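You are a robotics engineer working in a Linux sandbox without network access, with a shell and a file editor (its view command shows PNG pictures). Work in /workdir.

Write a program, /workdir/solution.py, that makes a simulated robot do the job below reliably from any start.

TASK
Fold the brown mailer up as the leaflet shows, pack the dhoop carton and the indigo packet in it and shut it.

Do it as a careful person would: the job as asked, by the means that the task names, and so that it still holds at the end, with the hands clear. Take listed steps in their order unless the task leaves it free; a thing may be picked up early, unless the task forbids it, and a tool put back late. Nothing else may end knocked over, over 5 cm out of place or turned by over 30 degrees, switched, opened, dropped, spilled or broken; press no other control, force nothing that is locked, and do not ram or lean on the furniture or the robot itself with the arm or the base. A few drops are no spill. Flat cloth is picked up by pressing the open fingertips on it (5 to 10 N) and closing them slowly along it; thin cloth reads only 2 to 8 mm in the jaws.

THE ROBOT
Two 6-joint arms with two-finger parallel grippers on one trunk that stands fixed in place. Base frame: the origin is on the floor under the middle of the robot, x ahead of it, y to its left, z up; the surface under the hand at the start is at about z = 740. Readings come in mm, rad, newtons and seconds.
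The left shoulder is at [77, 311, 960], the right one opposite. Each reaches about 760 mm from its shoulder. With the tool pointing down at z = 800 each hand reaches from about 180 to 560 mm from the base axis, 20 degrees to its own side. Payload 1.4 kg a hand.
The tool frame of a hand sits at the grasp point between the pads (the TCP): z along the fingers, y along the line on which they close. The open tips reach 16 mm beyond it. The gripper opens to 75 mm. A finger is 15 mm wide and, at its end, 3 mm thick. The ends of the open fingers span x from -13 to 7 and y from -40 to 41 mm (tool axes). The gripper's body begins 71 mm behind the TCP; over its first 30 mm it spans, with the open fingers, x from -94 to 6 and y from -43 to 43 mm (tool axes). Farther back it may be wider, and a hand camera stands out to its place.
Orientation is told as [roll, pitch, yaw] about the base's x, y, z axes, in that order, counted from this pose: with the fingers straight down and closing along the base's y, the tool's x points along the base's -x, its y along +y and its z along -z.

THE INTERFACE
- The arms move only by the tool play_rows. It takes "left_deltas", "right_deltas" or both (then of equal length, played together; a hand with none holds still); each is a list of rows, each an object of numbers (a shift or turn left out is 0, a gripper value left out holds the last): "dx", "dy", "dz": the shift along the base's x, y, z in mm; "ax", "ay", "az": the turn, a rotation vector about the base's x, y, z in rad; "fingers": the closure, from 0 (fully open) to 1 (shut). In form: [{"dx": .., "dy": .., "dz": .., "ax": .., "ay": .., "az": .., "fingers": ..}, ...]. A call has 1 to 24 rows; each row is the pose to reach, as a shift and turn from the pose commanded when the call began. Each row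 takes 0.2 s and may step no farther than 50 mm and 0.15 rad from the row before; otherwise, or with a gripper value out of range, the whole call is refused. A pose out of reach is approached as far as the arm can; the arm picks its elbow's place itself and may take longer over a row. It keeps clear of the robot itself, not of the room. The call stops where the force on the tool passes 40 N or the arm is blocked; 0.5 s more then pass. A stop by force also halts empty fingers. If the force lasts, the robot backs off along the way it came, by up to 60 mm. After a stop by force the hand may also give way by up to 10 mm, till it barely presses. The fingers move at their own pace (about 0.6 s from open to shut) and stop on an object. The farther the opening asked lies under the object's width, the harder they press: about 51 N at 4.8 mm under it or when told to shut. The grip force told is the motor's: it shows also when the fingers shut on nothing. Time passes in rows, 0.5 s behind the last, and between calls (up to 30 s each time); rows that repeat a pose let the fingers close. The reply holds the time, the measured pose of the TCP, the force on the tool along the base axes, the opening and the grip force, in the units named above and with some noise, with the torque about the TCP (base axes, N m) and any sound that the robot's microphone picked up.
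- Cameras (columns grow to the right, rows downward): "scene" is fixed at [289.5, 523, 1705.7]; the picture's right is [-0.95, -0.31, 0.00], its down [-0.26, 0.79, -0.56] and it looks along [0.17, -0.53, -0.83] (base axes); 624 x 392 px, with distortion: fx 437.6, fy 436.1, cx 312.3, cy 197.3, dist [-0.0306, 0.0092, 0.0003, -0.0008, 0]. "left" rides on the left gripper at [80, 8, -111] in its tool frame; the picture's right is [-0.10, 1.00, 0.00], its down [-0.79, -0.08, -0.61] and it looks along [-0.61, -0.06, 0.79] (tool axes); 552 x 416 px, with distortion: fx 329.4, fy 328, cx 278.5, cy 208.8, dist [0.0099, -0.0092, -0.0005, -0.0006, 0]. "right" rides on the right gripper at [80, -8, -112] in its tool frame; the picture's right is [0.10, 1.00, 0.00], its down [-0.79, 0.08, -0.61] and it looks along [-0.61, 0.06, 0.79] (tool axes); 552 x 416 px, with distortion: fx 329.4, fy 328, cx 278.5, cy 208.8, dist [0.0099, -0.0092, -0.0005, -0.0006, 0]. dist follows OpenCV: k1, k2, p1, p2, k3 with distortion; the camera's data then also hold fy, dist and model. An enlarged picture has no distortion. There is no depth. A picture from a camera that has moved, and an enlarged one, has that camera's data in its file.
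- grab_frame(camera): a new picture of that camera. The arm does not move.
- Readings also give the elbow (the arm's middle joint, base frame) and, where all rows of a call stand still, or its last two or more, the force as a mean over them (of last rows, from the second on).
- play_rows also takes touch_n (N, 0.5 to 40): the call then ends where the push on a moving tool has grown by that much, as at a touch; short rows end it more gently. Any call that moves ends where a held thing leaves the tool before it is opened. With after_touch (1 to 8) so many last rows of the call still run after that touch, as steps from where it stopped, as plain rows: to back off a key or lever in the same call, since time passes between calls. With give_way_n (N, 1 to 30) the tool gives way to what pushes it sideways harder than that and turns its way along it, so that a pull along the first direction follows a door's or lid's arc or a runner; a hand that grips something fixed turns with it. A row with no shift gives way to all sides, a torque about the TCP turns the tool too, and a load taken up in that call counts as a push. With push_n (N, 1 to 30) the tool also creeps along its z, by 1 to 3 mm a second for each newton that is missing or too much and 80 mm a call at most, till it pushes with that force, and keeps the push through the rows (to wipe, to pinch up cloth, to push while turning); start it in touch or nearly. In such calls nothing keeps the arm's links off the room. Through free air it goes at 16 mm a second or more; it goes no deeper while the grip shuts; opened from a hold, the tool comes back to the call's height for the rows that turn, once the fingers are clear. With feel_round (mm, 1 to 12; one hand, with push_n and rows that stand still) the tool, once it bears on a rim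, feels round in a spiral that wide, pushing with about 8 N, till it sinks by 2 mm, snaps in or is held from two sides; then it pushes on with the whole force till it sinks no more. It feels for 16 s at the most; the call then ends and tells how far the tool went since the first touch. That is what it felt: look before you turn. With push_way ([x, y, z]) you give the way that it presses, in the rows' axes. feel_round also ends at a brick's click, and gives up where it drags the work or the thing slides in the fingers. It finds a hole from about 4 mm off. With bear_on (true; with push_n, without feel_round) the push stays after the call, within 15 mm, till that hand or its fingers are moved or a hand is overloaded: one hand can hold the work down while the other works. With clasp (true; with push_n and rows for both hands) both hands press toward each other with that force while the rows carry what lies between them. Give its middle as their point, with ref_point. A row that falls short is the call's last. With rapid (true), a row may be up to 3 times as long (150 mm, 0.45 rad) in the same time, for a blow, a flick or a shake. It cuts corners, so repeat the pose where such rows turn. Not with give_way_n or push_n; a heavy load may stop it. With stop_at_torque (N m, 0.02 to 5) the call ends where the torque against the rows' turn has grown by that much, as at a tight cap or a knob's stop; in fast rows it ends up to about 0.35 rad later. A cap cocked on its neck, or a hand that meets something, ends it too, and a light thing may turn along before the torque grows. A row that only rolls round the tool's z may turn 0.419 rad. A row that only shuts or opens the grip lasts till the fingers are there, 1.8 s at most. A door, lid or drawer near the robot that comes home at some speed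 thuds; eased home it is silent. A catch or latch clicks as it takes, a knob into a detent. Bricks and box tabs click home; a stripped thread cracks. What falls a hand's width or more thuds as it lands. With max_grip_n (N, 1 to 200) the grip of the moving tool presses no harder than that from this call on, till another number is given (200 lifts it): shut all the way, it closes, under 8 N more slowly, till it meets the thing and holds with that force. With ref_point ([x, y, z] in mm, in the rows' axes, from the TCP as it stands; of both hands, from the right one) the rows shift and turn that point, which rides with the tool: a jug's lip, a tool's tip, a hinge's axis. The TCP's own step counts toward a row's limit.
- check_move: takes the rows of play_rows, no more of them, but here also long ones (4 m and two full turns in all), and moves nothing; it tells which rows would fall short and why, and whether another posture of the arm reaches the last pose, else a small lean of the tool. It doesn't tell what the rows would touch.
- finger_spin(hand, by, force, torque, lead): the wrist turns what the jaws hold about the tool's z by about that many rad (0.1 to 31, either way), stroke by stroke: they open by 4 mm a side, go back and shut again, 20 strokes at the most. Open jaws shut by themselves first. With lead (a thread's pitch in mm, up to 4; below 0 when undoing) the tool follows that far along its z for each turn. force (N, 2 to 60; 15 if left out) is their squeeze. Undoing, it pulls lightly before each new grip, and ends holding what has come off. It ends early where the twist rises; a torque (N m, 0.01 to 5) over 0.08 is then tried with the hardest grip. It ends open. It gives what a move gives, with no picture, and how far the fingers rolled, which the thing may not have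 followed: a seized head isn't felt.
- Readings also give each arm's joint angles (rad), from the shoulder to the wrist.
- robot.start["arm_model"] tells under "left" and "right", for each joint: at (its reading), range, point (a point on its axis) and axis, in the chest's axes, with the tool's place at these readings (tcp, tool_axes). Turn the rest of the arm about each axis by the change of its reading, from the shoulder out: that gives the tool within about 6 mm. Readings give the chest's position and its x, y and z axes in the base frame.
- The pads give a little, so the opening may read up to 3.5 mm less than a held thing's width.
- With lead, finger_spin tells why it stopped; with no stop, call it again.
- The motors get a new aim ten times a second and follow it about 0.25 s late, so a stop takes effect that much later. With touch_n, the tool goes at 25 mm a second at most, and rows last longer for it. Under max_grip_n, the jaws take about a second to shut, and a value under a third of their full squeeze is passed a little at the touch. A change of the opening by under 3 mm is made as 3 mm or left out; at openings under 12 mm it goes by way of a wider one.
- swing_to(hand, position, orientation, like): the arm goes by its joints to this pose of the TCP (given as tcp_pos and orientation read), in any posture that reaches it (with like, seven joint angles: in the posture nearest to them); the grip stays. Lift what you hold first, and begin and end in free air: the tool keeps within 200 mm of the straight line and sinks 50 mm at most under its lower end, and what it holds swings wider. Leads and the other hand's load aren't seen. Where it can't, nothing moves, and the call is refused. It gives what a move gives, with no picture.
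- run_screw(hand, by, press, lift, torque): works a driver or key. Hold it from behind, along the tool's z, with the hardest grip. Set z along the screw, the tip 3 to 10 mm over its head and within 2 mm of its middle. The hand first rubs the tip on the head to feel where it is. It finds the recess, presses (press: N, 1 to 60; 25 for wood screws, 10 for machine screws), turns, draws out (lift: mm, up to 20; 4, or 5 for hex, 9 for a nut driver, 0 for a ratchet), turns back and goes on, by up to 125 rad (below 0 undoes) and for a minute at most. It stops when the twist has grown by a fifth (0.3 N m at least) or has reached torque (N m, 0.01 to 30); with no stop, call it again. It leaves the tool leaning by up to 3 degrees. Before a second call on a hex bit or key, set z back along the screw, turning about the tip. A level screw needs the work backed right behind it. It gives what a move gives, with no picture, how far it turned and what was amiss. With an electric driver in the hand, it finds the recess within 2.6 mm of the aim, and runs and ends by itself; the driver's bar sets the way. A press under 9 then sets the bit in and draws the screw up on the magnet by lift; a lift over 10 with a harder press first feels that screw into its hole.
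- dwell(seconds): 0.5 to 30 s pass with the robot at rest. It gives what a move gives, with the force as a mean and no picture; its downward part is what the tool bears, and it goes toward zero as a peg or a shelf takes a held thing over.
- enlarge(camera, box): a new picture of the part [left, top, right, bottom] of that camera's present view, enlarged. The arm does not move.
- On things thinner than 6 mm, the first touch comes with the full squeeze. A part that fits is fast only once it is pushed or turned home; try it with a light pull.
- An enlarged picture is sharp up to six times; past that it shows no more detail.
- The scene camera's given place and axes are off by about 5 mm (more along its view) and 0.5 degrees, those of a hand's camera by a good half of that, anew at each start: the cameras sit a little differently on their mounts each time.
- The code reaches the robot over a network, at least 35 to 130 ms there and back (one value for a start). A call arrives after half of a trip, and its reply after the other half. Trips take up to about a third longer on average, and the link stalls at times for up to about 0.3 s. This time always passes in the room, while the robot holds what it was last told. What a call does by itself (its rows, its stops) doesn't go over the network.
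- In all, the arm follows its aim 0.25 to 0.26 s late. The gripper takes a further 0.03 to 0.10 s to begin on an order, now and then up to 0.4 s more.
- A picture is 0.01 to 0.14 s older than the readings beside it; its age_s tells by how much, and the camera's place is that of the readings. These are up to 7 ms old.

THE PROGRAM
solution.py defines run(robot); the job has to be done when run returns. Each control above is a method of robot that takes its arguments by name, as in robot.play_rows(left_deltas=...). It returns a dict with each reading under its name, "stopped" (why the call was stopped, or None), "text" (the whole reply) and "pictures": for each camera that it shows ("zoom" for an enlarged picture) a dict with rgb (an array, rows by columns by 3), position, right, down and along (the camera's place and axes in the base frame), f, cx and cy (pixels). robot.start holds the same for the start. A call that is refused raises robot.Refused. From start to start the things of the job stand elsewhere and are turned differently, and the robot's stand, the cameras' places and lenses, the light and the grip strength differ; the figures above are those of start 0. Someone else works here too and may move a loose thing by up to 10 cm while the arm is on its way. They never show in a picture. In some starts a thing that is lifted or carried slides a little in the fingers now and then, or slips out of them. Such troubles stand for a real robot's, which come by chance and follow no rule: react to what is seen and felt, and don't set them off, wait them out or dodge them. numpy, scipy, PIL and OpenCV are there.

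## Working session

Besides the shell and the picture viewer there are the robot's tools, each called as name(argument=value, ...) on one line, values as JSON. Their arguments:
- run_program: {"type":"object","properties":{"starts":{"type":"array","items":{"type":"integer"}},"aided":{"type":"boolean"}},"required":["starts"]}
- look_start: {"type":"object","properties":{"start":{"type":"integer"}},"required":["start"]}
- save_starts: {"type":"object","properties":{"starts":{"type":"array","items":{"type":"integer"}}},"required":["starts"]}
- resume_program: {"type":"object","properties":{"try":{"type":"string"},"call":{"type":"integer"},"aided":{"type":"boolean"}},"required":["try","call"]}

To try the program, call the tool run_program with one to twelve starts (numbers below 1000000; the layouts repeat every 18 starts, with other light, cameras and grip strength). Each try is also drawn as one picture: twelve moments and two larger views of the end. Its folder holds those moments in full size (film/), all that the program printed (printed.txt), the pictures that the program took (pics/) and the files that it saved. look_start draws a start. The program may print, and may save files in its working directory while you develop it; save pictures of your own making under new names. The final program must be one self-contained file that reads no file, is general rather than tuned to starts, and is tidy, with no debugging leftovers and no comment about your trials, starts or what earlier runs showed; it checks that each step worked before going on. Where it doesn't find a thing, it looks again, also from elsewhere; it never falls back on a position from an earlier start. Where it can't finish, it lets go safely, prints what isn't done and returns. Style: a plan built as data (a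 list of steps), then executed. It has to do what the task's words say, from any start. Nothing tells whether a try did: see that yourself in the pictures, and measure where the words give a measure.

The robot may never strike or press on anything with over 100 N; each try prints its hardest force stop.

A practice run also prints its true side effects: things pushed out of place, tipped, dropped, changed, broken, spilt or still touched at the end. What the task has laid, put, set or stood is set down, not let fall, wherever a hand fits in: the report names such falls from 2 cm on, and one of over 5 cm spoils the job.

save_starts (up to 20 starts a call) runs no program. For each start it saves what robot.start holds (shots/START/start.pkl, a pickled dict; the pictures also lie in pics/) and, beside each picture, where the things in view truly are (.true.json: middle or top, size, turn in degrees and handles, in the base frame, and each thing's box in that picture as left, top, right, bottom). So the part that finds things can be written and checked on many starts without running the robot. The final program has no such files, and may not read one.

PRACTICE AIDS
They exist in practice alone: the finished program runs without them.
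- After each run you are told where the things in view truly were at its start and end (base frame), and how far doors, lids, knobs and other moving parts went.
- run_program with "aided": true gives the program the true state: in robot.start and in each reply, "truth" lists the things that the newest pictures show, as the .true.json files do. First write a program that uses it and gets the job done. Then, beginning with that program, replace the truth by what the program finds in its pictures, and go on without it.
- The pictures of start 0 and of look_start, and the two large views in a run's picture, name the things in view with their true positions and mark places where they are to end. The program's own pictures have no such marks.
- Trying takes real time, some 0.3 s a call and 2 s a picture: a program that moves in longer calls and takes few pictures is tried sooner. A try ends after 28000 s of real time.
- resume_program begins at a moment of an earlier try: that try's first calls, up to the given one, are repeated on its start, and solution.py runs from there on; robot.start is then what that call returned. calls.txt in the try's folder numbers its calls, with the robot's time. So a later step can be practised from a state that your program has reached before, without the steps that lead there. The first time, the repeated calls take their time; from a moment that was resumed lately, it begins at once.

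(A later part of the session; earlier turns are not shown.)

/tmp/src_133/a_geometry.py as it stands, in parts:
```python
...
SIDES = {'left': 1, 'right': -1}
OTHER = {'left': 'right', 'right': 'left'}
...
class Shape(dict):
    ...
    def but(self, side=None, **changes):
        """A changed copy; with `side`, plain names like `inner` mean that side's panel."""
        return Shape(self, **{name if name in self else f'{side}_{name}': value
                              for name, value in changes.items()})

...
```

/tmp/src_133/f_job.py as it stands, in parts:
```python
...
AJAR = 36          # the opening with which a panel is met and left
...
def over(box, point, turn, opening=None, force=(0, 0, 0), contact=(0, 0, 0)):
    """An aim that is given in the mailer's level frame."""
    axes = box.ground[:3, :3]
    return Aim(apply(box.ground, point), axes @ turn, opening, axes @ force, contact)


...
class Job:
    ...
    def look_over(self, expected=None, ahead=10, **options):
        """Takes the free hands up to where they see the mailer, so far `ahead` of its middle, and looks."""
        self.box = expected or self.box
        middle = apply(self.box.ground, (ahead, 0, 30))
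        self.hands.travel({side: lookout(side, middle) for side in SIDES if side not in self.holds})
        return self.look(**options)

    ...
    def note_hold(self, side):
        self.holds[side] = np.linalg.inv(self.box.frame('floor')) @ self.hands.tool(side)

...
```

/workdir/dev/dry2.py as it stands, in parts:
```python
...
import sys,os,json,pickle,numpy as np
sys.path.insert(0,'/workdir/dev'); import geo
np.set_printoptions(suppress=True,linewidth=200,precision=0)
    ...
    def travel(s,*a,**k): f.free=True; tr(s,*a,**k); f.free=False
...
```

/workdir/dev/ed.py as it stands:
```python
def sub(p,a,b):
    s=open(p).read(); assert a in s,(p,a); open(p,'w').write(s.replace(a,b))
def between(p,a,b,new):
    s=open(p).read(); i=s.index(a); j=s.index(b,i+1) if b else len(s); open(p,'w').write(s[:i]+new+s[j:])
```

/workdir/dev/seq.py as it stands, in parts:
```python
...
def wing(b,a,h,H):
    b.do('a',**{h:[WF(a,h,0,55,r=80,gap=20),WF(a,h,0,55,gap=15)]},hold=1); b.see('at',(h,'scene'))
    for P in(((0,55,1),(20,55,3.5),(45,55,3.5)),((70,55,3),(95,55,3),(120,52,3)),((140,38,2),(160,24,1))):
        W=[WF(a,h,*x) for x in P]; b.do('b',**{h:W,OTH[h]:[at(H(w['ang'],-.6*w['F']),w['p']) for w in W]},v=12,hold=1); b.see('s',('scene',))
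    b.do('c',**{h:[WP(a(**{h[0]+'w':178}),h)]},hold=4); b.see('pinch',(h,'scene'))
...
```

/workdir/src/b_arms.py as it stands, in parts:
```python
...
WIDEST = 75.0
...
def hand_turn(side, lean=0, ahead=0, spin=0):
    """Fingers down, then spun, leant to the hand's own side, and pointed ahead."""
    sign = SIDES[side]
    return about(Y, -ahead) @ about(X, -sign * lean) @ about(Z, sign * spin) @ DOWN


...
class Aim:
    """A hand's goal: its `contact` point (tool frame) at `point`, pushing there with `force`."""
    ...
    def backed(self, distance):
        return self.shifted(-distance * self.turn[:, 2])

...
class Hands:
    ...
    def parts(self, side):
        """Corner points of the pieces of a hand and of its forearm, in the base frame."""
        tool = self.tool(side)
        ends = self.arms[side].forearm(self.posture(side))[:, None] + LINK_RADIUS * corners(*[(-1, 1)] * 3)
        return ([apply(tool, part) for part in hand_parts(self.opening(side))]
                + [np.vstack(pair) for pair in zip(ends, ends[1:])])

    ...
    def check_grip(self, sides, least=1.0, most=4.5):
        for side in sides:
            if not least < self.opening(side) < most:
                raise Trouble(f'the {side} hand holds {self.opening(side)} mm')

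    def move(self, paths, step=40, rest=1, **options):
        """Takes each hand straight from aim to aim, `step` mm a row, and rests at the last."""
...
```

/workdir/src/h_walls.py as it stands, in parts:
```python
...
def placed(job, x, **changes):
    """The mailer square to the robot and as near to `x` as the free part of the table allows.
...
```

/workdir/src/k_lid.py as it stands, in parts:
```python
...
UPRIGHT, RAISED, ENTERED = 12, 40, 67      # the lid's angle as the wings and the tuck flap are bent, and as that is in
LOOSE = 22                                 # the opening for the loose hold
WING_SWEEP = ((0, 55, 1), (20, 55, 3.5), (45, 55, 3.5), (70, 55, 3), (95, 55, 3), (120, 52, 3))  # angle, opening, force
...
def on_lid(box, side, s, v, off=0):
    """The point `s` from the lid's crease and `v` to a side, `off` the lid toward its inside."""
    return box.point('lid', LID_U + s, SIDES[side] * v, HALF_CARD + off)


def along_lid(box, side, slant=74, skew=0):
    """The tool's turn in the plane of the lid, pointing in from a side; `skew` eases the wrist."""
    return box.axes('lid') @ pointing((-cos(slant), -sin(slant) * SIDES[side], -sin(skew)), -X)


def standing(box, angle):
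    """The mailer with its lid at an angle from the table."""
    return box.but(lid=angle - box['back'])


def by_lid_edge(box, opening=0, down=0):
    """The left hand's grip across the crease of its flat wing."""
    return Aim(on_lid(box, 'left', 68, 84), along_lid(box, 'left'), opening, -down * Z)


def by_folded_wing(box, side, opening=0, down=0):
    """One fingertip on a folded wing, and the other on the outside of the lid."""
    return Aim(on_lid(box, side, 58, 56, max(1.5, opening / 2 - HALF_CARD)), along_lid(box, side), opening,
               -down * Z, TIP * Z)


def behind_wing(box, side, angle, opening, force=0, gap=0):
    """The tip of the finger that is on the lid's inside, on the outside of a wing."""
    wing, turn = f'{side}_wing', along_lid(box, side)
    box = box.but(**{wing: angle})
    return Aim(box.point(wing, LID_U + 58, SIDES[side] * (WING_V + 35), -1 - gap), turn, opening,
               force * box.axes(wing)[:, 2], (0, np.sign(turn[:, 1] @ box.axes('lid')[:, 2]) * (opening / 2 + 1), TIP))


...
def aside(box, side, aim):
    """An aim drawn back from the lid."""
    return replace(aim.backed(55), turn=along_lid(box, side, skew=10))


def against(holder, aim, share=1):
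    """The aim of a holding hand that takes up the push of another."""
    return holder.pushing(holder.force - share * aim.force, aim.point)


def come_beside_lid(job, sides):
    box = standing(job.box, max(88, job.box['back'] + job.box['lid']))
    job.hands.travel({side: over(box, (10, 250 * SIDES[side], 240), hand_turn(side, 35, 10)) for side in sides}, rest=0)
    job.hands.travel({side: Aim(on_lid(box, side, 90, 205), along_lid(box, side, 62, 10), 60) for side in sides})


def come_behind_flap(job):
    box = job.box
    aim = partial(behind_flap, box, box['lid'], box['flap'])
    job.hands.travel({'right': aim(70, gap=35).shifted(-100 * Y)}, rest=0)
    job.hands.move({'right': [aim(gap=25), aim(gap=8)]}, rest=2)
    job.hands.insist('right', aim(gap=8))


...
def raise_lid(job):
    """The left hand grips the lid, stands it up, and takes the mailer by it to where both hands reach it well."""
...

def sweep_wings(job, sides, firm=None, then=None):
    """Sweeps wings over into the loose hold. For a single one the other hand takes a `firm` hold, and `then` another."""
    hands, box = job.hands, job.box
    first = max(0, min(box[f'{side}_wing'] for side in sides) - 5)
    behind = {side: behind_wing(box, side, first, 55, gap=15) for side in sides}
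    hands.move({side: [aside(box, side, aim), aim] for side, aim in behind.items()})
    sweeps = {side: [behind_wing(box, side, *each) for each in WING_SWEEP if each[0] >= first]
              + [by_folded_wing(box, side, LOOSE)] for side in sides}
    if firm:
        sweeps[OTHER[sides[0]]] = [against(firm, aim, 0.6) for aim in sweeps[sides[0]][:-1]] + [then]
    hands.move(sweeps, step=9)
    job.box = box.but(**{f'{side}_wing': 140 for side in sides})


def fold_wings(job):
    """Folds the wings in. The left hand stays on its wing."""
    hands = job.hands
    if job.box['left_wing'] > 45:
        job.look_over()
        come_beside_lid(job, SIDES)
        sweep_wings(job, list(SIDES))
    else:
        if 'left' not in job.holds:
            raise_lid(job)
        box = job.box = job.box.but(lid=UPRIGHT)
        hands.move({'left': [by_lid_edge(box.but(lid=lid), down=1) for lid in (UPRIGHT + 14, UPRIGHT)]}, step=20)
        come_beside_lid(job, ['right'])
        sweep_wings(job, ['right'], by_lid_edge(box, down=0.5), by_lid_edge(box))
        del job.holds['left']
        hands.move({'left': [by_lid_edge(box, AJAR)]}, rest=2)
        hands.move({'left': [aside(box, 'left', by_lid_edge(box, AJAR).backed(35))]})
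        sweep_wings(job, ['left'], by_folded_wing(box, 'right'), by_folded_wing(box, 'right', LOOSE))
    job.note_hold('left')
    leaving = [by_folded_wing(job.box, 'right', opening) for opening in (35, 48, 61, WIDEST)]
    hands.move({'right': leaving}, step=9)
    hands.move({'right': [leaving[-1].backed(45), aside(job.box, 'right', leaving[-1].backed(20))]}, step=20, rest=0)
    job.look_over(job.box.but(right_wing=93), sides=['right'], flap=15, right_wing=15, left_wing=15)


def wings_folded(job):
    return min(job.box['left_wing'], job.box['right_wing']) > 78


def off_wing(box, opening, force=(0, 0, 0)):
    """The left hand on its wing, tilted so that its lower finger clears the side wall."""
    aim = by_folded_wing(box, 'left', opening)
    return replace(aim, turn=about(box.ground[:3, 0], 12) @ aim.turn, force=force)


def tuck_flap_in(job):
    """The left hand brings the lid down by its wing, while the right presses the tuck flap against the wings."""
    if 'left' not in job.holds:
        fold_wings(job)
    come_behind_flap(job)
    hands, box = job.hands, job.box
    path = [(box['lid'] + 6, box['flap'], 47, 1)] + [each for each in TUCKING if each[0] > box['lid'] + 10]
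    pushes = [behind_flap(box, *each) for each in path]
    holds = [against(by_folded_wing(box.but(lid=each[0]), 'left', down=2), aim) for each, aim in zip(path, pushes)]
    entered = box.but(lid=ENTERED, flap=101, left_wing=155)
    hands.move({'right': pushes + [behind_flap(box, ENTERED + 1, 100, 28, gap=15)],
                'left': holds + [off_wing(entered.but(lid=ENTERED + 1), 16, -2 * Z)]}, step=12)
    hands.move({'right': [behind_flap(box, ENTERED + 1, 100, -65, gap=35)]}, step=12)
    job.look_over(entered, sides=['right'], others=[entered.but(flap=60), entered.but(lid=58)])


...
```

```bash
cd /workdir && ./rl3 393
```

```text
 442,-2,0 y-1.6 L=14 T=53 | 393 r [82,-116,136] F [-2,1,0] w54.9 g0
 445,1,0 y-1.1 L=14 T=53 rw=132 | 395 r [33,-62,119] F [1,-2,0] w22.0 g0 l [39,70,131] F [-1,1,0] w2.2 g51
 445,5,0 y-2.3 L=13 T=53 rw=129 | 397 l [38,69,130] F [1,-1,-1] w36.3 g0
 445,6,0 y-2.4 L=13 T=53 rw=129 | 399 l [35,155,150] F [2,0,0] w36.3 g0
 445,6,-0 y-2.8 L=13 T=53 rw=129 | 401 l [83,117,137] F [-4,-2,0] w55.2 g0
 444,2,-0 y-3.5 L=14 T=52 lw=140 rw=139 | 403 l [34,62,121] F [1,3,-1] w22.3 g0 r [29,-58,118] F [2,-1,-1] w22.0 g0
 443,0,-0 y-2.9 L=13 T=52 lw=139 rw=96 | 405 r [4,-57,112] F [2,0,-2] w75.0 g0
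 442,-2,-0 y-3.0 L=13 T=52 lw=138 rw=96 | 407 r [-3,-126,133] F [2,0,0] w75.0 g0
 430,-18,14 y-8.8 p-0 r-9 L=12 T=37 lw=138 rw=96 | 409 r [-28,-96,193] F [-2,-2,-2] w75.0 g0
 look 410 fold_wings q0.65 n221 err[-1.6 18.0 0.2] 430,-18,14 y-8.8 p-0 r-9 B=91(-4) L=12 T=37(+22) lw=138 rw=96(+7)
== shut the lid call 410 t=731 real 92
 443,-10,0 y-0.0 L=11 T=40 lw=129 rw=96 | 412 r [14,-89,239] F [6,2,3] w0.0 g39
 443,-10,-0 y-0.0 L=11 T=43 lw=129 rw=96 | 414 r [9,10,209] F [-2,-1,-1] w0.0 g39
 443,-10,-0 y0.0 L=11 T=46 lw=129 rw=95 | 416 r [9,11,206] F [1,1,0] w0.0 g39
 440,-14,-0 y-0.5 L=62 T=106 lw=135 rw=95 | 419 r [-64,9,90] F [1,0,-1] w0.0 g40 l [1,54,87] F [-2,0,2] w16.1 g2
 441,-14,-0 y-0.5 L=62 T=106 lw=135 rw=95 | 421 r [-62,9,184] F [0,0,-2] w0.0 g39
 441,-14,-0 y-0.5 L=62 T=106 lw=134 rw=95 | 423 r [-19,-94,198] F [-3,-1,-1] w74.7 g0
 look 424 shut_lid/tuck_flap_in q0.89 n195 err[2.0 -0.6 -0.2] 441,-14,-0 y-0.5 L=62 T=106 lw=134(+20) rw=95(+7)
!! shut the lid: the tuck flap did not go in
stopped
end real 142
```

```bash
cd /workdir && python3 - <<'EOF'
import sys; sys.path.insert(0,'/workdir/dev')
from ed import *
p='/workdir/src/k_lid.py'
between(p,"def come_beside_lid","def come_behind_flap",'''def way_to_lid(box, side):
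    """Two aims: high up at the mailer's side, and beside its lid."""
    box = standing(box, max(88, box['back'] + box['lid']))
    return [over(box, (10, 250 * SIDES[side], 240), hand_turn(side, 35, 10)),
            Aim(on_lid(box, side, 90, 205), along_lid(box, side, 62, 10), 60)]


def come_beside_lid(job, sides):
    for stage, rest in enumerate((0, 2)):
        job.hands.travel({side: way_to_lid(job.box, side)[stage] for side in sides}, rest)


''')
sub(p,"""    hands.move({'right': [leaving[-1].backed(45), aside(job.box, 'right', leaving[-1].backed(20))]}, step=20, rest=0)
""","""    hands.move({'right': [leaving[-1].backed(60)] + way_to_lid(job.box, 'right')[::-1]}, step=25, rest=0)
""")
EOF
./b "runs/137:fold the wings@405" spy=2 moves=1 +dev/stop_on_trouble.py;  OMP_NUM_THREADS=1 ./b && OMP_NUM_THREADS=1 python3 dev/dry2.py 7 11 -v | grep -E "^---|tuck flap|wings|shut the" | cut -c1-400; ./b "runs/136:fold the wings" spy=2 moves=1 +dev/stop_on_trouble.py
```

```text
resume runs/137_start151 404 fold the wings
--- 7: 371 calls 
--- 11: 378 calls 
resume runs/136_start151 385 fold the wings
```

resume_program(try="runs/136_start151", call=385, aided=true)

```text
start 151: the program ran to its end; ended at 782 s after 66 calls; force stops 0; side effects: none; picture: runs/138_start151/film.png
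truly, at the start (base frame, mm): brown mailer middle [373.0, -28.0, 741.0], turned -92.0 degrees; dhoop carton middle [501.0, 294.0, 749.0], turned 176.0 degrees; brown mailer inside top [377.0, -28.0, 743.0], turned -92.0 degrees; indigo packet middle [449.0, -332.0, 751.0], turned 78.0 degrees; brown mailer left front ear middle [289.0, 90.0, 741.0], turned to -0.0 degrees (shut 90.0, open 0.0); brown mailer left outer wall middle [377.0, 98.0, 741.0], turned to -0.0 degrees (shut 90.0, open 0.0); brown mailer left wall top middle [378.0, 134.0, 741.0], turned to 0.0 degrees (shut 90.0, open 0.0); brown mailer left inner wall middle [379.0, 169.0, 741.0], turned to 0.0 degrees (shut 90.0, open 0.0); brown mailer front wall middle [284.0, -25.0, 741.0], turned to 0.0 degrees (shut 90.0, open 0.0); brown mailer right front ear middle [281.0, -140.0, 741.0], turned to -0.0 degrees (shut 90.0, open 0.0); brown mailer left back ear middle [464.0, 84.0, 741.0], turned to 0.0 degrees (shut 90.0, open 0.0); brown mailer right outer wall middle [369.0, -154.0, 741.0], turned to -0.0 degrees (shut 90.0, open 0.0); brown mailer right wall top middle [368.0, -190.0, 741.0], turned to 0.0 degrees (shut 90.0, open 0.0); brown mailer right inner wall middle [366.0, -225.0, 741.0], turned to 0.0 degrees (shut 90.0, open 0.0); brown mailer back wall middle [462.0, -31.0, 741.0], turned to -0.0 degrees (shut 90.0, open 0.0); brown mailer right back ear middle [457.0, -146.0, 741.0], turned to 0.0 degrees (shut 90.0, open 0.0)
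truly, at the end (base frame, mm): brown mailer middle [447.0, -2.0, 741.0], turned -87.0 degrees; brown mailer left wall top middle [442.0, 88.0, 807.0], turned to 88.5 degrees (shut 90.0, open 0.0); brown mailer right wall top middle [452.0, -92.0, 807.0], turned to 88.9 degrees (shut 90.0, open 0.0); brown mailer right lid wing middle [453.0, -82.0, 780.0], turned to 95.3 degrees (shut 90.0, open 0.0); brown mailer left lid wing middle [444.0, 76.0, 780.0], turned to 98.4 degrees (shut 90.0, open 0.0); brown mailer lid middle [448.0, -2.0, 804.0], turned to 91.3 degrees (shut 90.0, open 0.0); brown mailer right front ear middle [420.0, -94.0, 773.0], turned to 89.5 degrees (shut 90.0, open 0.0); brown mailer right inner wall middle [452.0, -88.0, 775.0], turned to 90.5 degrees (shut 90.0, open 0.0); brown mailer left inner wall middle [443.0, 84.0, 775.0], turned to 90.8 degrees (shut 90.0, open 0.0); brown mailer left outer wall middle [442.0, 91.0, 774.0], turned to 89.6 degrees (shut 90.0, open 0.0); brown mailer right outer wall middle [452.0, -95.0, 774.0], turned to 89.6 degrees (shut 90.0, open 0.0); brown mailer left front ear middle [411.0, 86.0, 773.0], turned to 89.5 degrees (shut 90.0, open 0.0); brown mailer front wall middle [390.0, -5.0, 774.0], turned to 89.2 degrees (shut 90.0, open 0.0); brown mailer tuck flap middle [393.0, -5.0, 773.0], turned to 88.4 degrees (shut 90.0, open 0.0); brown mailer back wall middle [503.0, 1.0, 774.0], turned to 91.2 degrees (shut 90.0, open 0.0); mailer leaflet middle [771.0, 61.0, 873.0], turned -92.0 degrees
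truly, parts that move: brown mailer left front ear turns from 90 (shut) to 0 (open) degrees: -0 at the start, -0 to 89.5 on the way, 89.5 at the end; brown mailer left outer wall turns from 90 (shut) to 0 (open) degrees: -0 at the start, -0 to 89.6 on the way, 89.6 at the end; brown mailer left wall top turns from 90 (shut) to 0 (open) degrees: 0 at the start, 0 to 88.6 on the way, 88.5 at the end; brown mailer left inner wall turns from 90 (shut) to 0 (open) degrees: 0 at the start, 0 to 90.8 on the way, 90.8 at the end; brown mailer front wall turns from 90 (shut) to 0 (open) degrees: 0 at the start, 0 to 89.5 on the way, 89.2 at the end; brown mailer right front ear turns from 90 (shut) to 0 (open) degrees: -0 at the start, -0 to 89.5 on the way, 89.5 at the end; brown mailer left back ear turns from 90 (shut) to 0 (open) degrees: 0 at the start, 0 to 0 on the way, 0 at the end; brown mailer right outer wall turns from 90 (shut) to 0 (open) degrees: -0 at the start, -0 to 89.6 on the way, 89.6 at the end
```

```bash
cd /workdir && ./rl3 403; grep -E "^ *(40[0-9]|41[0-9]|42[0-9])\b" runs/138_start151/calls.txt | cut -c1-100 | head -30
```

```text
 444,4,-0 y-3.4 L=13 T=52 lw=143 rw=136 | 403 l [34,61,121] F [-2,2,-1] w22.3 g0 r [30,-59,117] F [2,-1,-1] w21.7 g0
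 444,2,0 y-3.0 L=13 T=52 lw=142 rw=96 | 405 r [4,-56,112] F [1,0,-1] w75.0 g0
 443,1,0 y-2.7 L=13 T=52 lw=142 rw=96 | 407 r [13,-239,229] F [-4,1,-1] w59.8 g0
 443,0,0 y-2.4 L=13 T=52 lw=142 rw=96 | 409 r [-28,-89,197] F [-10,-3,-3] w75.0 g0
 look 410 fold_wings q0.74 n254 err[2.6 1.1 -0.1] 443,0,0 y-2.4 L=13 T=52 lw=142 rw=96
== shut the lid call 410 t=732 real 92
 443,-0,-0 y-2.4 L=13 T=52 lw=141 rw=96 | 412 r [-16,-89,237] F [3,0,0] w0.0 g36
 443,-0,-0 y-2.3 L=13 T=52 lw=141 rw=96 | 414 r [-9,8,204] F [1,1,0] w0.0 g36
 443,-0,0 y-2.2 L=13 T=52 lw=141 rw=96 | 416 r [-10,10,204] F [1,0,0] w0.0 g36
 448,-2,-0 y3.2 L=68 T=104 lw=148 rw=95 | 419 r [-74,8,76] F [0,0,-1] w0.0 g36 l [-7,54,81] F [-1,0,1] w16.4 g2
 448,-2,-0 y3.0 L=68 T=104 lw=148 rw=95 | 421 r [-78,9,170] F [1,0,-2] w0.0 g36
 448,-2,-0 y3.0 L=68 T=104 lw=148 rw=95 | 423 r [-27,-91,197] F [-2,-1,0] w74.7 g0
 look 424 shut_lid/tuck_flap_in q0.88 n242 err[2.5 0.1 -0.3] 448,-2,-0 y3.0 L=68 T=104(-4) lw=148(+7) rw=95
 448,-2,-0 y3.0 L=69 T=104 lw=148 rw=95 | 426 r [47,-4,128] F [-3,-3,1] w0.0 g39
 448,-2,-0 y3.0 L=69 T=104 lw=148 rw=95 | 428 r [35,-6,87] F [6,4,0] w0.0 g39
 448,-2,-0 y3.0 L=74 T=102 lw=149 rw=95 | 430 r [28,-9,78] F [2,0,8] w0.0 g39
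 448,-2,-0 y3.0 L=74 T=102 lw=149 rw=95 | 432 l [-8,60,77] F [0,0,-1] w15.8 g0
 448,-2,-0 y3.0 L=75 T=101 lw=98 rw=95 | 435 l [0,218,152] F [-2,0,0] w22.0 g0
 447,-2,-0 y2.9 L=91 T=88 lw=98 rw=95 | 437 r [26,-10,68] F [4,1,10] w0.0 g39
 447,-2,-0 y2.9 L=91 T=88 lw=98 rw=95 | 439 r [26,-10,67] F [0,0,15] w0.0 g39
 447,-2,-0 y2.9 L=91 T=88 lw=98 rw=95 | 441 r [25,-11,66] F [-2,-1,20] w0.0 g38
 447,-2,-0 y2.9 L=91 T=88 lw=98 rw=95 | 443 r [-39,-5,89] F [7,4,-1] w0.0 g39
 447,-2,-0 y2.9 L=91 T=88 lw=98 rw=95 | 445 r [-38,-8,65] F [1,0,10] w0.0 g39
 447,-2,-0 y2.9 L=91 T=88 lw=98 rw=95 | 447 r [-42,-7,142] F [-2,-1,-2] w0.0 g39
 447,-2,-0 y2.9 L=91 T=88 lw=98 rw=95 | 449 l [-26,90,197] F [8,-1,1] w74.7 g0 r [-35,-86,197] F [-5,-1,-2] w75.0 g0
 look 451 shut_lid q0.83 n500 err[2.7 -1.1 -0.0] 447,-2,-0 y2.9 L=91 T=88 lw=98(-4) rw=95(+6)
end real 211
400 719.3 s play_rows
401 719.3 s grab_frame
402 723.4 s play_rows
403 723.4 s grab_frame
404 725.0 s play_rows
405 725.1 s grab_frame
406 729.7 s play_rows
407 729.8 s grab_frame
408 731.6 s play_rows
409 731.7 s grab_frame
410 731.8 s grab_frame
411 734.5 s play_rows
412 734.5 s grab_frame
413 736.4 s play_rows
414 736.4 s grab_frame
415 737.6 s play_rows
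416 737.6 s grab_frame
417 743.2 s play_rows
418 743.9 s play_rows
419 744.0 s grab_frame
420 746.5 s play_rows
421 746.6 s grab_frame
422 750.0 s play_rows
423 750.0 s grab_frame
424 750.1 s grab_frame
425 753.6 s play_rows
426 753.7 s grab_frame
427 754.9 s play_rows
428 754.9 s grab_frame
429 757.5 s play_rows
```

```bash
cd /workdir && python3 - <<'EOF'
import sys; sys.path.insert(0,'/workdir/dev')
from ed import *
p='/workdir/src/k_lid.py'
sub(p,"    hands.move(sweeps, step=9)\n","    hands.move(sweeps, step=16)\n")
sub(p,"16, -2 * Z)]}, step=12)","16, -2 * Z)]}, step=20)")
between(p,"def fold_wings(job)","def wings_folded",'''def crease_wings(job):
    """The left hand holds the lid while the right folds its wing; then they change parts."""
    if 'left' not in job.holds:
        raise_lid(job)
    hands, box = job.hands, job.box.but(lid=UPRIGHT)
    hands.move({'left': [by_lid_edge(box.but(lid=lid), down=1) for lid in (UPRIGHT + 14, UPRIGHT)]}, step=20)
    job.box = box
    come_beside_lid(job, ['right'])
    sweep_wings(job, ['right'], by_lid_edge(box, down=0.5), by_lid_edge(box))
    hands.move({'left': [by_lid_edge(box, AJAR)]}, rest=2)
    hands.move({'left': [aside(box, 'left', by_lid_edge(box, AJAR).backed(35))]})
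    sweep_wings(job, ['left'], by_folded_wing(box, 'right'), by_folded_wing(box, 'right', LOOSE))


def retake_wings(job):
    """Both hands pinch wings that have been creased before, and stand the lid up by them."""
    job.look_over()
    come_beside_lid(job, SIDES)
    sweep_wings(job, list(SIDES))
    hands, way = job.hands, [job.box, placed(job, 450, y=0, lid=UPRIGHT)]
    hands.move({side: [by_folded_wing(box, side, down=1) for box in way] for side in SIDES}, step=12)
    hands.check_grip(SIDES, 3.2, 10)
    job.box = way[-1]
    hands.move({side: [by_folded_wing(job.box, side, LOOSE)] for side in SIDES}, step=12)


def fold_wings(job):
    """Folds the wings in. The left hand stays on its wing."""
    if job.box['left_wing'] > 45:
        retake_wings(job)
    else:
        crease_wings(job)
    job.note_hold('left')
    leaving = [by_folded_wing(job.box, 'right', opening) for opening in (35, 48, 61, WIDEST)]
    job.hands.move({'right': leaving}, step=9)
    job.hands.move({'right': [leaving[-1].backed(60)] + way_to_lid(job.box, 'right')[::-1]}, step=25, rest=0)
    job.look_over(job.box.but(right_wing=93), sides=['right'], flap=15, right_wing=15, left_wing=15)


''')
EOF
cat > dev/x3.py <<'EOF'

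_TUCK = TUCKING; _tuck0 = tuck_flap_in
def tuck_flap_in(job):
    global TUCKING
    TUCKING = _TUCK if job.attempt else tuple((l, min(t, 75), r, min(f, 2)) for l, t, r, f in _TUCK)
    _tuck0(job)
EOF
./b "runs/136:fold the wings" spy=2 moves=1 +dev/x3.py
```

```text
resume runs/136_start151 385 fold the wings
```

resume_program(try="runs/136_start151", call=385, aided=true)

```text
start 151: the program ran to its end; ended at 839 s after 116 calls; force stops 0; side effects: none; picture: runs/139_start151/film.png
truly, at the start (base frame, mm): brown mailer middle [373.0, -28.0, 741.0], turned -92.0 degrees; dhoop carton middle [501.0, 294.0, 749.0], turned 176.0 degrees; brown mailer inside top [377.0, -28.0, 743.0], turned -92.0 degrees; indigo packet middle [449.0, -332.0, 751.0], turned 78.0 degrees; brown mailer left front ear middle [289.0, 90.0, 741.0], turned to -0.0 degrees (shut 90.0, open 0.0); brown mailer left outer wall middle [377.0, 98.0, 741.0], turned to -0.0 degrees (shut 90.0, open 0.0); brown mailer left wall top middle [378.0, 134.0, 741.0], turned to 0.0 degrees (shut 90.0, open 0.0); brown mailer left inner wall middle [379.0, 169.0, 741.0], turned to 0.0 degrees (shut 90.0, open 0.0); brown mailer front wall middle [284.0, -25.0, 741.0], turned to 0.0 degrees (shut 90.0, open 0.0); brown mailer right front ear middle [281.0, -140.0, 741.0], turned to -0.0 degrees (shut 90.0, open 0.0); brown mailer left back ear middle [464.0, 84.0, 741.0], turned to 0.0 degrees (shut 90.0, open 0.0); brown mailer right outer wall middle [369.0, -154.0, 741.0], turned to -0.0 degrees (shut 90.0, open 0.0); brown mailer right wall top middle [368.0, -190.0, 741.0], turned to 0.0 degrees (shut 90.0, open 0.0); brown mailer right inner wall middle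 [366.0, -225.0, 741.0], turned to 0.0 degrees (shut 90.0, open 0.0); brown mailer back wall middle [462.0, -31.0, 741.0], turned to -0.0 degrees (shut 90.0, open 0.0); brown mailer right back ear middle [457.0, -146.0, 741.0], turned to 0.0 degrees (shut 90.0, open 0.0)
truly, at the end (base frame, mm): brown mailer middle [469.0, -2.0, 741.0], turned -87.0 degrees; brown mailer right wall top middle [474.0, -92.0, 807.0], turned to 88.8 degrees (shut 90.0, open 0.0); brown mailer left wall top middle [463.0, 88.0, 807.0], turned to 88.5 degrees (shut 90.0, open 0.0); brown mailer right lid wing middle [475.0, -80.0, 780.0], turned to 97.3 degrees (shut 90.0, open 0.0); brown mailer left lid wing middle [465.0, 75.0, 781.0], turned to 102.1 degrees (shut 90.0, open 0.0); brown mailer right front ear middle [442.0, -93.0, 773.0], turned to 89.5 degrees (shut 90.0, open 0.0); brown mailer lid middle [469.0, -2.0, 804.0], turned to 91.3 degrees (shut 90.0, open 0.0); brown mailer right inner wall middle [474.0, -88.0, 775.0], turned to 90.5 degrees (shut 90.0, open 0.0); brown mailer right outer wall middle [474.0, -95.0, 774.0], turned to 89.6 degrees (shut 90.0, open 0.0); brown mailer left outer wall middle [463.0, 92.0, 774.0], turned to 89.6 degrees (shut 90.0, open 0.0); brown mailer left inner wall middle [464.0, 85.0, 775.0], turned to 90.8 degrees (shut 90.0, open 0.0); brown mailer left front ear middle [432.0, 86.0, 773.0], turned to 89.5 degrees (shut 90.0, open 0.0); brown mailer front wall middle [412.0, -5.0, 774.0], turned to 89.3 degrees (shut 90.0, open 0.0); brown mailer tuck flap middle [415.0, -5.0, 773.0], turned to 88.3 degrees (shut 90.0, open 0.0); brown mailer back wall middle [525.0, 2.0, 774.0], turned to 91.1 degrees (shut 90.0, open 0.0); mailer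 leaflet middle [771.0, 61.0, 873.0], turned -92.0 degrees
truly, parts that move: brown mailer left front ear turns from 90 (shut) to 0 (open) degrees: -0 at the start, -0 to 89.5 on the way, 89.5 at the end; brown mailer left outer wall turns from 90 (shut) to 0 (open) degrees: -0 at the start, -0 to 89.6 on the way, 89.6 at the end; brown mailer left wall top turns from 90 (shut) to 0 (open) degrees: 0 at the start, 0 to 88.6 on the way, 88.5 at the end; brown mailer left inner wall turns from 90 (shut) to 0 (open) degrees: 0 at the start, 0 to 90.8 on the way, 90.8 at the end; brown mailer front wall turns from 90 (shut) to 0 (open) degrees: 0 at the start, 0 to 89.5 on the way, 89.3 at the end; brown mailer right front ear turns from 90 (shut) to 0 (open) degrees: -0 at the start, -0 to 89.5 on the way, 89.5 at the end; brown mailer left back ear turns from 90 (shut) to 0 (open) degrees: 0 at the start, 0 to 0 on the way, 0 at the end; brown mailer right outer wall turns from 90 (shut) to 0 (open) degrees: -0 at the start, -0 to 89.6 on the way, 89.6 at the end
```

```bash
cd /workdir && ./rl3 395 9999 runs/139_start151 70 | grep -vE "F \[.*w7[45]" | cut -c1-150
```

```text
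 445,3,0 y-1.0 L=14 T=53 rw=125 | 395 r [33,-64,118] F [0,-2,0] w22.0 g2 l [39,72,131] F [0,2,2] w2.2 g51
 445,8,-0 y-2.4 L=13 T=53 rw=122 | 397 l [39,70,130] F [1,0,-1] w36.3 g0
 446,8,0 y-2.8 L=13 T=53 rw=122 | 399 l [35,156,150] F [1,-1,0] w36.3 g0
 446,9,0 y-3.3 L=12 T=53 rw=121 | 401 l [84,117,137] F [-1,-1,0] w55.2 g0
 442,9,-0 y-3.3 L=12 T=52 lw=149 rw=126 | 403 l [33,61,121] F [2,2,0] w22.3 g0 r [30,-60,118] F [6,-1,-2] w22.3 g0
 441,8,-0 y-2.9 L=12 T=52 lw=148 rw=93 | 407 r [13,-239,229] F [-6,2,-3] w59.5 g0
 look 410 fold_wings q0.74 n283 err[2.6 0.9 -0.1] 441,7,-0 y-2.8 L=12 T=52 lw=148 rw=93
== shut the lid call 410 t=729 real 67
 441,7,-0 y-2.4 L=12 T=52 lw=148 rw=93 | 412 r [-14,-89,237] F [3,0,1] w0.0 g39
 441,7,-0 y-2.3 L=12 T=52 lw=148 rw=93 | 414 r [-8,8,205] F [-1,0,0] w0.0 g40
 441,6,-0 y-2.3 L=12 T=52 lw=148 rw=93 | 416 r [-9,10,205] F [0,-1,0] w0.0 g39
 448,10,-0 y0.0 L=71 T=62 lw=171 rw=93 | 418 r [-74,11,80] F [-2,-3,1] w0.0 g39 l [-4,55,82] F [-1,1,-1] w7.8 g6
 448,10,-0 y0.0 L=71 T=53 lw=152 rw=93 | 420 r [-79,10,171] F [0,0,-1] w0.0 g39
 look 423 tuck_flap_in/tuck_flap_in q0.88 n196 err[3.4 0.6 -0.3] 448,10,-0 y0.0 L=71 T=53 lw=152(+3) rw=93
!! shut the lid: the tuck flap did not go in
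 448,9,-0 y-0.0 L=67 T=52 lw=153 rw=93 | 429 l [-7,53,84] F [0,0,0] w16.4 g2
 448,9,-0 y-0.0 L=64 T=52 lw=140 rw=93 | 431 l [-7,53,83] F [0,-1,0] w24.5 g1
 441,34,-0 y5.0 L=42 T=52 lw=98 rw=93 | 433 l [-24,118,199] F [0,0,-2] w24.2 g0
 look 438 take_stock q0.84 n446 err[1.8 -0.9 -0.4] 441,34,-0 y5.0 L=42 T=52 lw=98(-8) rw=93
 look 442 fold_wings/retake_wings q0.78 n473 err[1.5 0.2 -0.2] 441,34,-0 y5.0 L=42 T=52 lw=98 rw=93
 441,34,-0 y5.0 L=42 T=52 lw=98 rw=93 | 446 l [-2,192,129] F [0,-2,-1] w59.8 g0 r [-2,-191,127] F [0,1,-2] w60.1 g0
 441,34,-0 y5.0 L=42 T=52 lw=98 rw=93 | 448 l [6,102,103] F [-1,0,-2] w54.9 g0 r [7,-101,104] F [3,-2,-2] w54.9 g0
 448,35,-0 y5.1 L=43 T=52 lw=141 rw=140 | 450 l [11,58,106] F [0,2,1] w22.0 g0 r [10,-59,108] F [0,-2,1] w22.3 g1
 455,3,0 y1.1 L=17 T=52 lw=172 rw=172 | 452 l [50,22,126] F [0,3,0] w5.0 g51 r [42,-94,126] F [2,-2,2] w5.3 g51
 458,3,-0 y0.6 L=25 T=52 lw=147 rw=144 | 454 l [31,59,120] F [0,1,0] w22.0 g1 r [32,-57,119] F [5,1,-1] w22.3 g1
 458,2,-0 y-0.7 L=27 T=52 lw=147 rw=97 | 458 r [12,-240,230] F [-6,1,-3] w59.8 g0
 look 461 tuck_flap_in/fold_wings q0.83 n240 err[2.2 0.3 -0.1] 458,1,-0 y-0.7 L=27(-3) T=52(+3) lw=147(-7) rw=97
 458,1,-0 y-0.6 L=27 T=52 lw=147 rw=97 | 463 r [-55,-90,216] F [3,1,1] w0.0 g39
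 458,1,-0 y-0.6 L=27 T=52 lw=146 rw=97 | 465 r [-39,9,188] F [1,-1,0] w0.0 g39
 458,1,-0 y-0.6 L=27 T=52 lw=146 rw=97 | 467 r [-39,9,186] F [-1,0,0] w0.0 g39
 469,-2,-0 y3.5 L=72 T=102 lw=147 rw=97 | 469 r [-71,10,77] F [0,0,-1] w0.0 g39 l [-6,55,80] F [-1,-1,1] w16.1 g1
 469,-2,-0 y3.5 L=72 T=102 lw=147 rw=97 | 471 r [-78,8,171] F [0,-1,-1] w0.0 g39
 look 474 tuck_flap_in/tuck_flap_in q0.89 n195 err[2.9 0.3 -0.1] 469,-2,-0 y3.5 L=72 T=102 lw=147(+8) rw=97
 469,-2,-0 y3.5 L=72 T=102 lw=147 rw=97 | 476 r [45,-3,127] F [10,6,1] w0.0 g33
 469,-2,-0 y3.5 L=72 T=102 lw=147 rw=97 | 478 r [34,-5,86] F [5,2,0] w0.0 g32
 469,-2,-0 y3.5 L=76 T=100 lw=150 rw=97 | 480 r [28,-8,77] F [2,0,8] w0.0 g32
 469,-2,-0 y3.5 L=76 T=100 lw=150 rw=97 | 482 l [-16,60,77] F [2,0,1] w15.8 g1
 469,-2,-0 y3.4 L=88 T=92 lw=102 rw=97 | 485 l [-2,219,151] F [-2,0,0] w22.0 g0
 469,-2,-0 y3.4 L=91 T=88 lw=102 rw=97 | 487 r [24,-8,67] F [-5,-4,9] w0.0 g32
 469,-2,-0 y3.4 L=91 T=88 lw=102 rw=97 | 489 r [25,-9,67] F [3,0,15] w0.0 g32
 469,-2,-0 y3.4 L=91 T=88 lw=102 rw=97 | 491 r [26,-12,66] F [3,2,20] w0.0 g32
 469,-2,-0 y3.4 L=91 T=88 lw=102 rw=97 | 493 r [-38,-5,88] F [6,4,0] w0.0 g32
 469,-2,-0 y3.4 L=91 T=88 lw=102 rw=97 | 495 r [-38,-6,65] F [0,0,9] w0.0 g32
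 469,-2,-0 y3.4 L=91 T=88 lw=102 rw=97 | 497 r [-42,-6,141] F [0,-1,0] w0.0 g33
 look 501 shut_lid q0.85 n477 err[2.2 -2.1 -0.2] 469,-2,-0 y3.4 L=91 T=88(+12) lw=102(-5) rw=97
end real 269
```

```bash
cd /workdir && python3 - <<'EOF'
import sys; sys.path.insert(0,'/workdir/dev')
from ed import *
p='/workdir/src/k_lid.py'
between(p,"def sweep_wings","def crease_wings",'''def into_loose_hold(box, side):
    """Two aims: the fingertips work their way well onto a wing that is nearly folded, and ease off."""
    snug = by_folded_wing(box, side, SNUG)
    return [replace(snug, force=2.5 * snug.turn[:, 2]), by_folded_wing(box, side, LOOSE)]


def sweep_wings(job, sides, firm=None, then=None):
    """Sweeps wings over. For a single one, the other hand takes a `firm` hold and `then` a lighter one."""
    hands, box = job.hands, job.box
    first = max(0, min(box[f'{side}_wing'] for side in sides) - 5)
    behind = {side: behind_wing(box, side, first, 55, gap=15) for side in sides}
    hands.move({side: [aside(box, side, aim), aim] for side, aim in behind.items()})
    sweeps = {side: [behind_wing(box, side, *each) for each in WING_SWEEP if each[0] >= first]
              + into_loose_hold(box, side) for side in sides}
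    if firm:
        sweep = sweeps[sides[0]]
        holds = [firm] * (len(sweep) - 2) + [then] * 2
        sweeps[OTHER[sides[0]]] = [against(hold, aim, 0.6) for hold, aim in zip(holds, sweep)]
    hands.move(sweeps, step=16)
    job.box = box.but(**{f'{side}_wing': 143 for side in sides})


''')
sub(p,"LOOSE = 22                                 # the opening for the loose hold","SNUG, LOOSE = 16, 22                       # openings that keep a wing short of flat")
sub(p,"off_wing(entered.but(lid=ENTERED + 1), 16, -2 * Z)","off_wing(entered.but(lid=ENTERED + 1), SNUG, -2 * Z)")
sub(p,"placed(job, 450, y=0, lid=UPRIGHT)]","placed(job, 450, y=0, lid=0)]")
sub(p,"    job.box = way[-1]\n    hands.move({side: [by_folded_wing(job.box, side, LOOSE)]","    job.box = way[-1].but(lid=UPRIGHT)\n    hands.move({side: [by_folded_wing(job.box, side, LOOSE)]")
EOF
./b "runs/136:fold the wings" spy=2 moves=1 +dev/stop_on_trouble.py
```

```text
resume runs/136_start151 385 fold the wings
```

resume_program(try="runs/136_start151", call=385, aided=true)

```text
start 151: the program ran to its end; ended at 778 s after 65 calls; force stops 0; side effects: none; picture: runs/140_start151/film.png
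truly, at the start (base frame, mm): brown mailer middle [373.0, -28.0, 741.0], turned -92.0 degrees; dhoop carton middle [501.0, 294.0, 749.0], turned 176.0 degrees; brown mailer inside top [377.0, -28.0, 743.0], turned -92.0 degrees; indigo packet middle [449.0, -332.0, 751.0], turned 78.0 degrees; brown mailer left front ear middle [289.0, 90.0, 741.0], turned to -0.0 degrees (shut 90.0, open 0.0); brown mailer left outer wall middle [377.0, 98.0, 741.0], turned to -0.0 degrees (shut 90.0, open 0.0); brown mailer left wall top middle [378.0, 134.0, 741.0], turned to 0.0 degrees (shut 90.0, open 0.0); brown mailer left inner wall middle [379.0, 169.0, 741.0], turned to 0.0 degrees (shut 90.0, open 0.0); brown mailer front wall middle [284.0, -25.0, 741.0], turned to 0.0 degrees (shut 90.0, open 0.0); brown mailer right front ear middle [281.0, -140.0, 741.0], turned to -0.0 degrees (shut 90.0, open 0.0); brown mailer left back ear middle [464.0, 84.0, 741.0], turned to 0.0 degrees (shut 90.0, open 0.0); brown mailer right outer wall middle [369.0, -154.0, 741.0], turned to -0.0 degrees (shut 90.0, open 0.0); brown mailer right wall top middle [368.0, -190.0, 741.0], turned to 0.0 degrees (shut 90.0, open 0.0); brown mailer right inner wall middle [366.0, -225.0, 741.0], turned to 0.0 degrees (shut 90.0, open 0.0); brown mailer back wall middle [462.0, -31.0, 741.0], turned to -0.0 degrees (shut 90.0, open 0.0); brown mailer right back ear middle [457.0, -146.0, 741.0], turned to 0.0 degrees (shut 90.0, open 0.0)
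truly, at the end (base frame, mm): brown mailer middle [444.0, -25.0, 741.0], turned -85.0 degrees; brown mailer left wall top middle [436.0, 64.0, 807.0], turned to 88.5 degrees (shut 90.0, open 0.0); brown mailer right wall top middle [453.0, -115.0, 807.0], turned to 88.8 degrees (shut 90.0, open 0.0); brown mailer left lid wing middle [438.0, 54.0, 780.0], turned to 95.8 degrees (shut 90.0, open 0.0); brown mailer right lid wing middle [453.0, -106.0, 780.0], turned to 92.1 degrees (shut 90.0, open 0.0); brown mailer lid middle [444.0, -25.0, 804.0], turned to 91.3 degrees (shut 90.0, open 0.0); brown mailer right front ear middle [421.0, -118.0, 773.0], turned to 89.5 degrees (shut 90.0, open 0.0); brown mailer left outer wall middle [435.0, 68.0, 774.0], turned to 89.6 degrees (shut 90.0, open 0.0); brown mailer left inner wall middle [436.0, 61.0, 775.0], turned to 90.8 degrees (shut 90.0, open 0.0); brown mailer right inner wall middle [452.0, -111.0, 775.0], turned to 90.5 degrees (shut 90.0, open 0.0); brown mailer left front ear middle [404.0, 61.0, 773.0], turned to 89.5 degrees (shut 90.0, open 0.0); brown mailer right outer wall middle [453.0, -119.0, 774.0], turned to 89.6 degrees (shut 90.0, open 0.0); brown mailer front wall middle [387.0, -31.0, 774.0], turned to 89.2 degrees (shut 90.0, open 0.0); brown mailer tuck flap middle [390.0, -31.0, 773.0], turned to 88.3 degrees (shut 90.0, open 0.0); brown mailer back wall middle [500.0, -20.0, 774.0], turned to 91.1 degrees (shut 90.0, open 0.0); mailer leaflet middle [771.0, 61.0, 873.0], turned -92.0 degrees
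truly, parts that move: brown mailer left front ear turns from 90 (shut) to 0 (open) degrees: -0 at the start, -0 to 89.5 on the way, 89.5 at the end; brown mailer left outer wall turns from 90 (shut) to 0 (open) degrees: -0 at the start, -0 to 89.6 on the way, 89.6 at the end; brown mailer left wall top turns from 90 (shut) to 0 (open) degrees: 0 at the start, 0 to 88.6 on the way, 88.5 at the end; brown mailer left inner wall turns from 90 (shut) to 0 (open) degrees: 0 at the start, 0 to 90.8 on the way, 90.8 at the end; brown mailer front wall turns from 90 (shut) to 0 (open) degrees: 0 at the start, 0 to 89.5 on the way, 89.2 at the end; brown mailer right front ear turns from 90 (shut) to 0 (open) degrees: -0 at the start, -0 to 89.5 on the way, 89.5 at the end; brown mailer left back ear turns from 90 (shut) to 0 (open) degrees: 0 at the start, 0 to 0 on the way, 0 at the end; brown mailer right outer wall turns from 90 (shut) to 0 (open) degrees: -0 at the start, -0 to 89.6 on the way, 89.6 at the end
```

```bash
cd /workdir && ./rl3 395 426 | grep -vE "F \[.*w7[45]" | cut -c1-150
```

```text
 444,3,0 y-1.2 L=14 T=53 rw=134 | 395 r [32,-60,119] F [-2,-1,1] w22.3 g1 l [39,71,131] F [2,2,2] w2.2 g51
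 444,3,-0 y-1.6 L=13 T=53 rw=134 | 397 l [38,71,131] F [-1,0,-1] w36.3 g0
 444,4,-0 y-1.7 L=13 T=53 rw=133 | 399 l [34,157,151] F [3,1,0] w36.3 g0
 445,4,-0 y-2.2 L=13 T=53 rw=133 | 401 l [82,118,137] F [4,2,-2] w55.2 g0
 442,-8,-0 y-0.5 L=13 T=52 lw=134 rw=150 | 403 l [31,59,120] F [0,1,-4] w21.7 g2 r [30,-56,119] F [3,-2,0] w22.3 g1
 440,-12,-0 y-1.6 L=13 T=52 lw=124 rw=92 | 407 r [13,-239,229] F [-8,3,-3] w59.5 g0
 look 410 fold_wings q0.74 n262 err[2.7 1.7 -0.1] 440,-12,0 y-1.2 L=13 T=52(+4) lw=123 rw=92
== shut the lid call 410 t=730 real 91
 440,-12,0 y-1.2 L=13 T=52 lw=123 rw=92 | 412 r [-21,-90,234] F [0,-1,0] w0.0 g38
 440,-13,0 y-1.2 L=12 T=52 lw=123 rw=92 | 414 r [-12,9,204] F [0,0,0] w0.0 g39
 440,-13,0 y-1.2 L=12 T=52 lw=123 rw=92 | 416 r [-12,11,202] F [0,0,0] w0.0 g39
 445,-25,-0 y5.6 L=69 T=104 lw=132 rw=92 | 418 r [-69,11,77] F [3,3,-4] w0.0 g38 l [-7,55,81] F [-1,0,2] w14.3 g3
 445,-25,-0 y5.7 L=69 T=104 lw=130 rw=92 | 420 r [-80,9,171] F [0,-1,-1] w0.0 g38
 look 423 shut_lid/tuck_flap_in q0.82 n186 err[2.7 1.0 -0.2] 445,-25,-0 y5.6 L=69 T=104 lw=130(+25) rw=92
 445,-25,-0 y5.7 L=69 T=104 lw=130 rw=92 | 425 r [46,-5,128] F [-4,-3,0] w0.0 g39
```

```bash
cd /workdir && python3 - <<'EOF'
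import sys; sys.path.insert(0,'/workdir/dev')
from ed import *
p='/workdir/src/k_lid.py'
sub(p,"""        sweep = sweeps[sides[0]]
        holds = [firm] * (len(sweep) - 2) + [then] * 2
        sweeps[OTHER[sides[0]]] = [against(hold, aim, 0.6) for hold, aim in zip(holds, sweep)]
""","""        sweeps[OTHER[sides[0]]] = [against(firm, aim, 0.8) for aim in sweeps[sides[0]][:-1]] + [then]
""")
EOF
./b "runs/136:fold the wings" spy=2 moves=1 +dev/stop_on_trouble.py
```

```text
resume runs/136_start151 385 fold the wings
```

resume_program(try="runs/136_start151", call=385, aided=true)

```text
start 151: the program ran to its end; ended at 776 s after 63 calls; force stops 0; side effects: none; picture: runs/141_start151/film.png
truly, at the start (base frame, mm): brown mailer middle [373.0, -28.0, 741.0], turned -92.0 degrees; dhoop carton middle [501.0, 294.0, 749.0], turned 176.0 degrees; brown mailer inside top [377.0, -28.0, 743.0], turned -92.0 degrees; indigo packet middle [449.0, -332.0, 751.0], turned 78.0 degrees; brown mailer left front ear middle [289.0, 90.0, 741.0], turned to -0.0 degrees (shut 90.0, open 0.0); brown mailer left outer wall middle [377.0, 98.0, 741.0], turned to -0.0 degrees (shut 90.0, open 0.0); brown mailer left wall top middle [378.0, 134.0, 741.0], turned to 0.0 degrees (shut 90.0, open 0.0); brown mailer left inner wall middle [379.0, 169.0, 741.0], turned to 0.0 degrees (shut 90.0, open 0.0); brown mailer front wall middle [284.0, -25.0, 741.0], turned to 0.0 degrees (shut 90.0, open 0.0); brown mailer right front ear middle [281.0, -140.0, 741.0], turned to -0.0 degrees (shut 90.0, open 0.0); brown mailer left back ear middle [464.0, 84.0, 741.0], turned to 0.0 degrees (shut 90.0, open 0.0); brown mailer right outer wall middle [369.0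, -154.0, 741.0], turned to -0.0 degrees (shut 90.0, open 0.0); brown mailer right wall top middle [368.0, -190.0, 741.0], turned to 0.0 degrees (shut 90.0, open 0.0); brown mailer right inner wall middle [366.0, -225.0, 741.0], turned to 0.0 degrees (shut 90.0, open 0.0); brown mailer back wall middle [462.0, -31.0, 741.0], turned to -0.0 degrees (shut 90.0, open 0.0); brown mailer right back ear middle [457.0, -146.0, 741.0], turned to 0.0 degrees (shut 90.0, open 0.0)
truly, at the end (base frame, mm): brown mailer middle [445.0, 10.0, 741.0], turned -87.0 degrees; brown mailer right wall top middle [450.0, -80.0, 807.0], turned to 88.9 degrees (shut 90.0, open 0.0); brown mailer left wall top middle [440.0, 100.0, 807.0], turned to 88.5 degrees (shut 90.0, open 0.0); brown mailer right lid wing middle [450.0, -70.0, 780.0], turned to 93.7 degrees (shut 90.0, open 0.0); brown mailer left lid wing middle [441.0, 89.0, 780.0], turned to 96.7 degrees (shut 90.0, open 0.0); brown mailer lid middle [445.0, 10.0, 804.0], turned to 91.3 degrees (shut 90.0, open 0.0); brown mailer right front ear middle [418.0, -82.0, 773.0], turned to 89.5 degrees (shut 90.0, open 0.0); brown mailer right inner wall middle [450.0, -76.0, 775.0], turned to 90.5 degrees (shut 90.0, open 0.0); brown mailer right outer wall middle [450.0, -84.0, 774.0], turned to 89.6 degrees (shut 90.0, open 0.0); brown mailer left inner wall middle [440.0, 96.0, 775.0], turned to 90.8 degrees (shut 90.0, open 0.0); brown mailer left outer wall middle [439.0, 103.0, 774.0], turned to 89.6 degrees (shut 90.0, open 0.0); brown mailer left front ear middle [408.0, 98.0, 773.0], turned to 89.5 degrees (shut 90.0, open 0.0); brown mailer front wall middle [388.0, 7.0, 774.0], turned to 89.2 degrees (shut 90.0, open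 0.0); brown mailer tuck flap middle [391.0, 7.0, 773.0], turned to 88.3 degrees (shut 90.0, open 0.0); brown mailer back wall middle [500.0, 13.0, 774.0], turned to 91.1 degrees (shut 90.0, open 0.0); mailer leaflet middle [771.0, 61.0, 873.0], turned -92.0 degrees
truly, parts that move: brown mailer left front ear turns from 90 (shut) to 0 (open) degrees: -0 at the start, -0 to 89.5 on the way, 89.5 at the end; brown mailer left outer wall turns from 90 (shut) to 0 (open) degrees: -0 at the start, -0 to 89.6 on the way, 89.6 at the end; brown mailer left wall top turns from 90 (shut) to 0 (open) degrees: 0 at the start, 0 to 88.6 on the way, 88.5 at the end; brown mailer left inner wall turns from 90 (shut) to 0 (open) degrees: 0 at the start, 0 to 90.8 on the way, 90.8 at the end; brown mailer front wall turns from 90 (shut) to 0 (open) degrees: 0 at the start, 0 to 89.5 on the way, 89.2 at the end; brown mailer right front ear turns from 90 (shut) to 0 (open) degrees: -0 at the start, -0 to 89.5 on the way, 89.5 at the end; brown mailer left back ear turns from 90 (shut) to 0 (open) degrees: 0 at the start, 0 to 0 on the way, 0 at the end; brown mailer right outer wall turns from 90 (shut) to 0 (open) degrees: -0 at the start, -0 to 89.6 on the way, 89.6 at the end
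```

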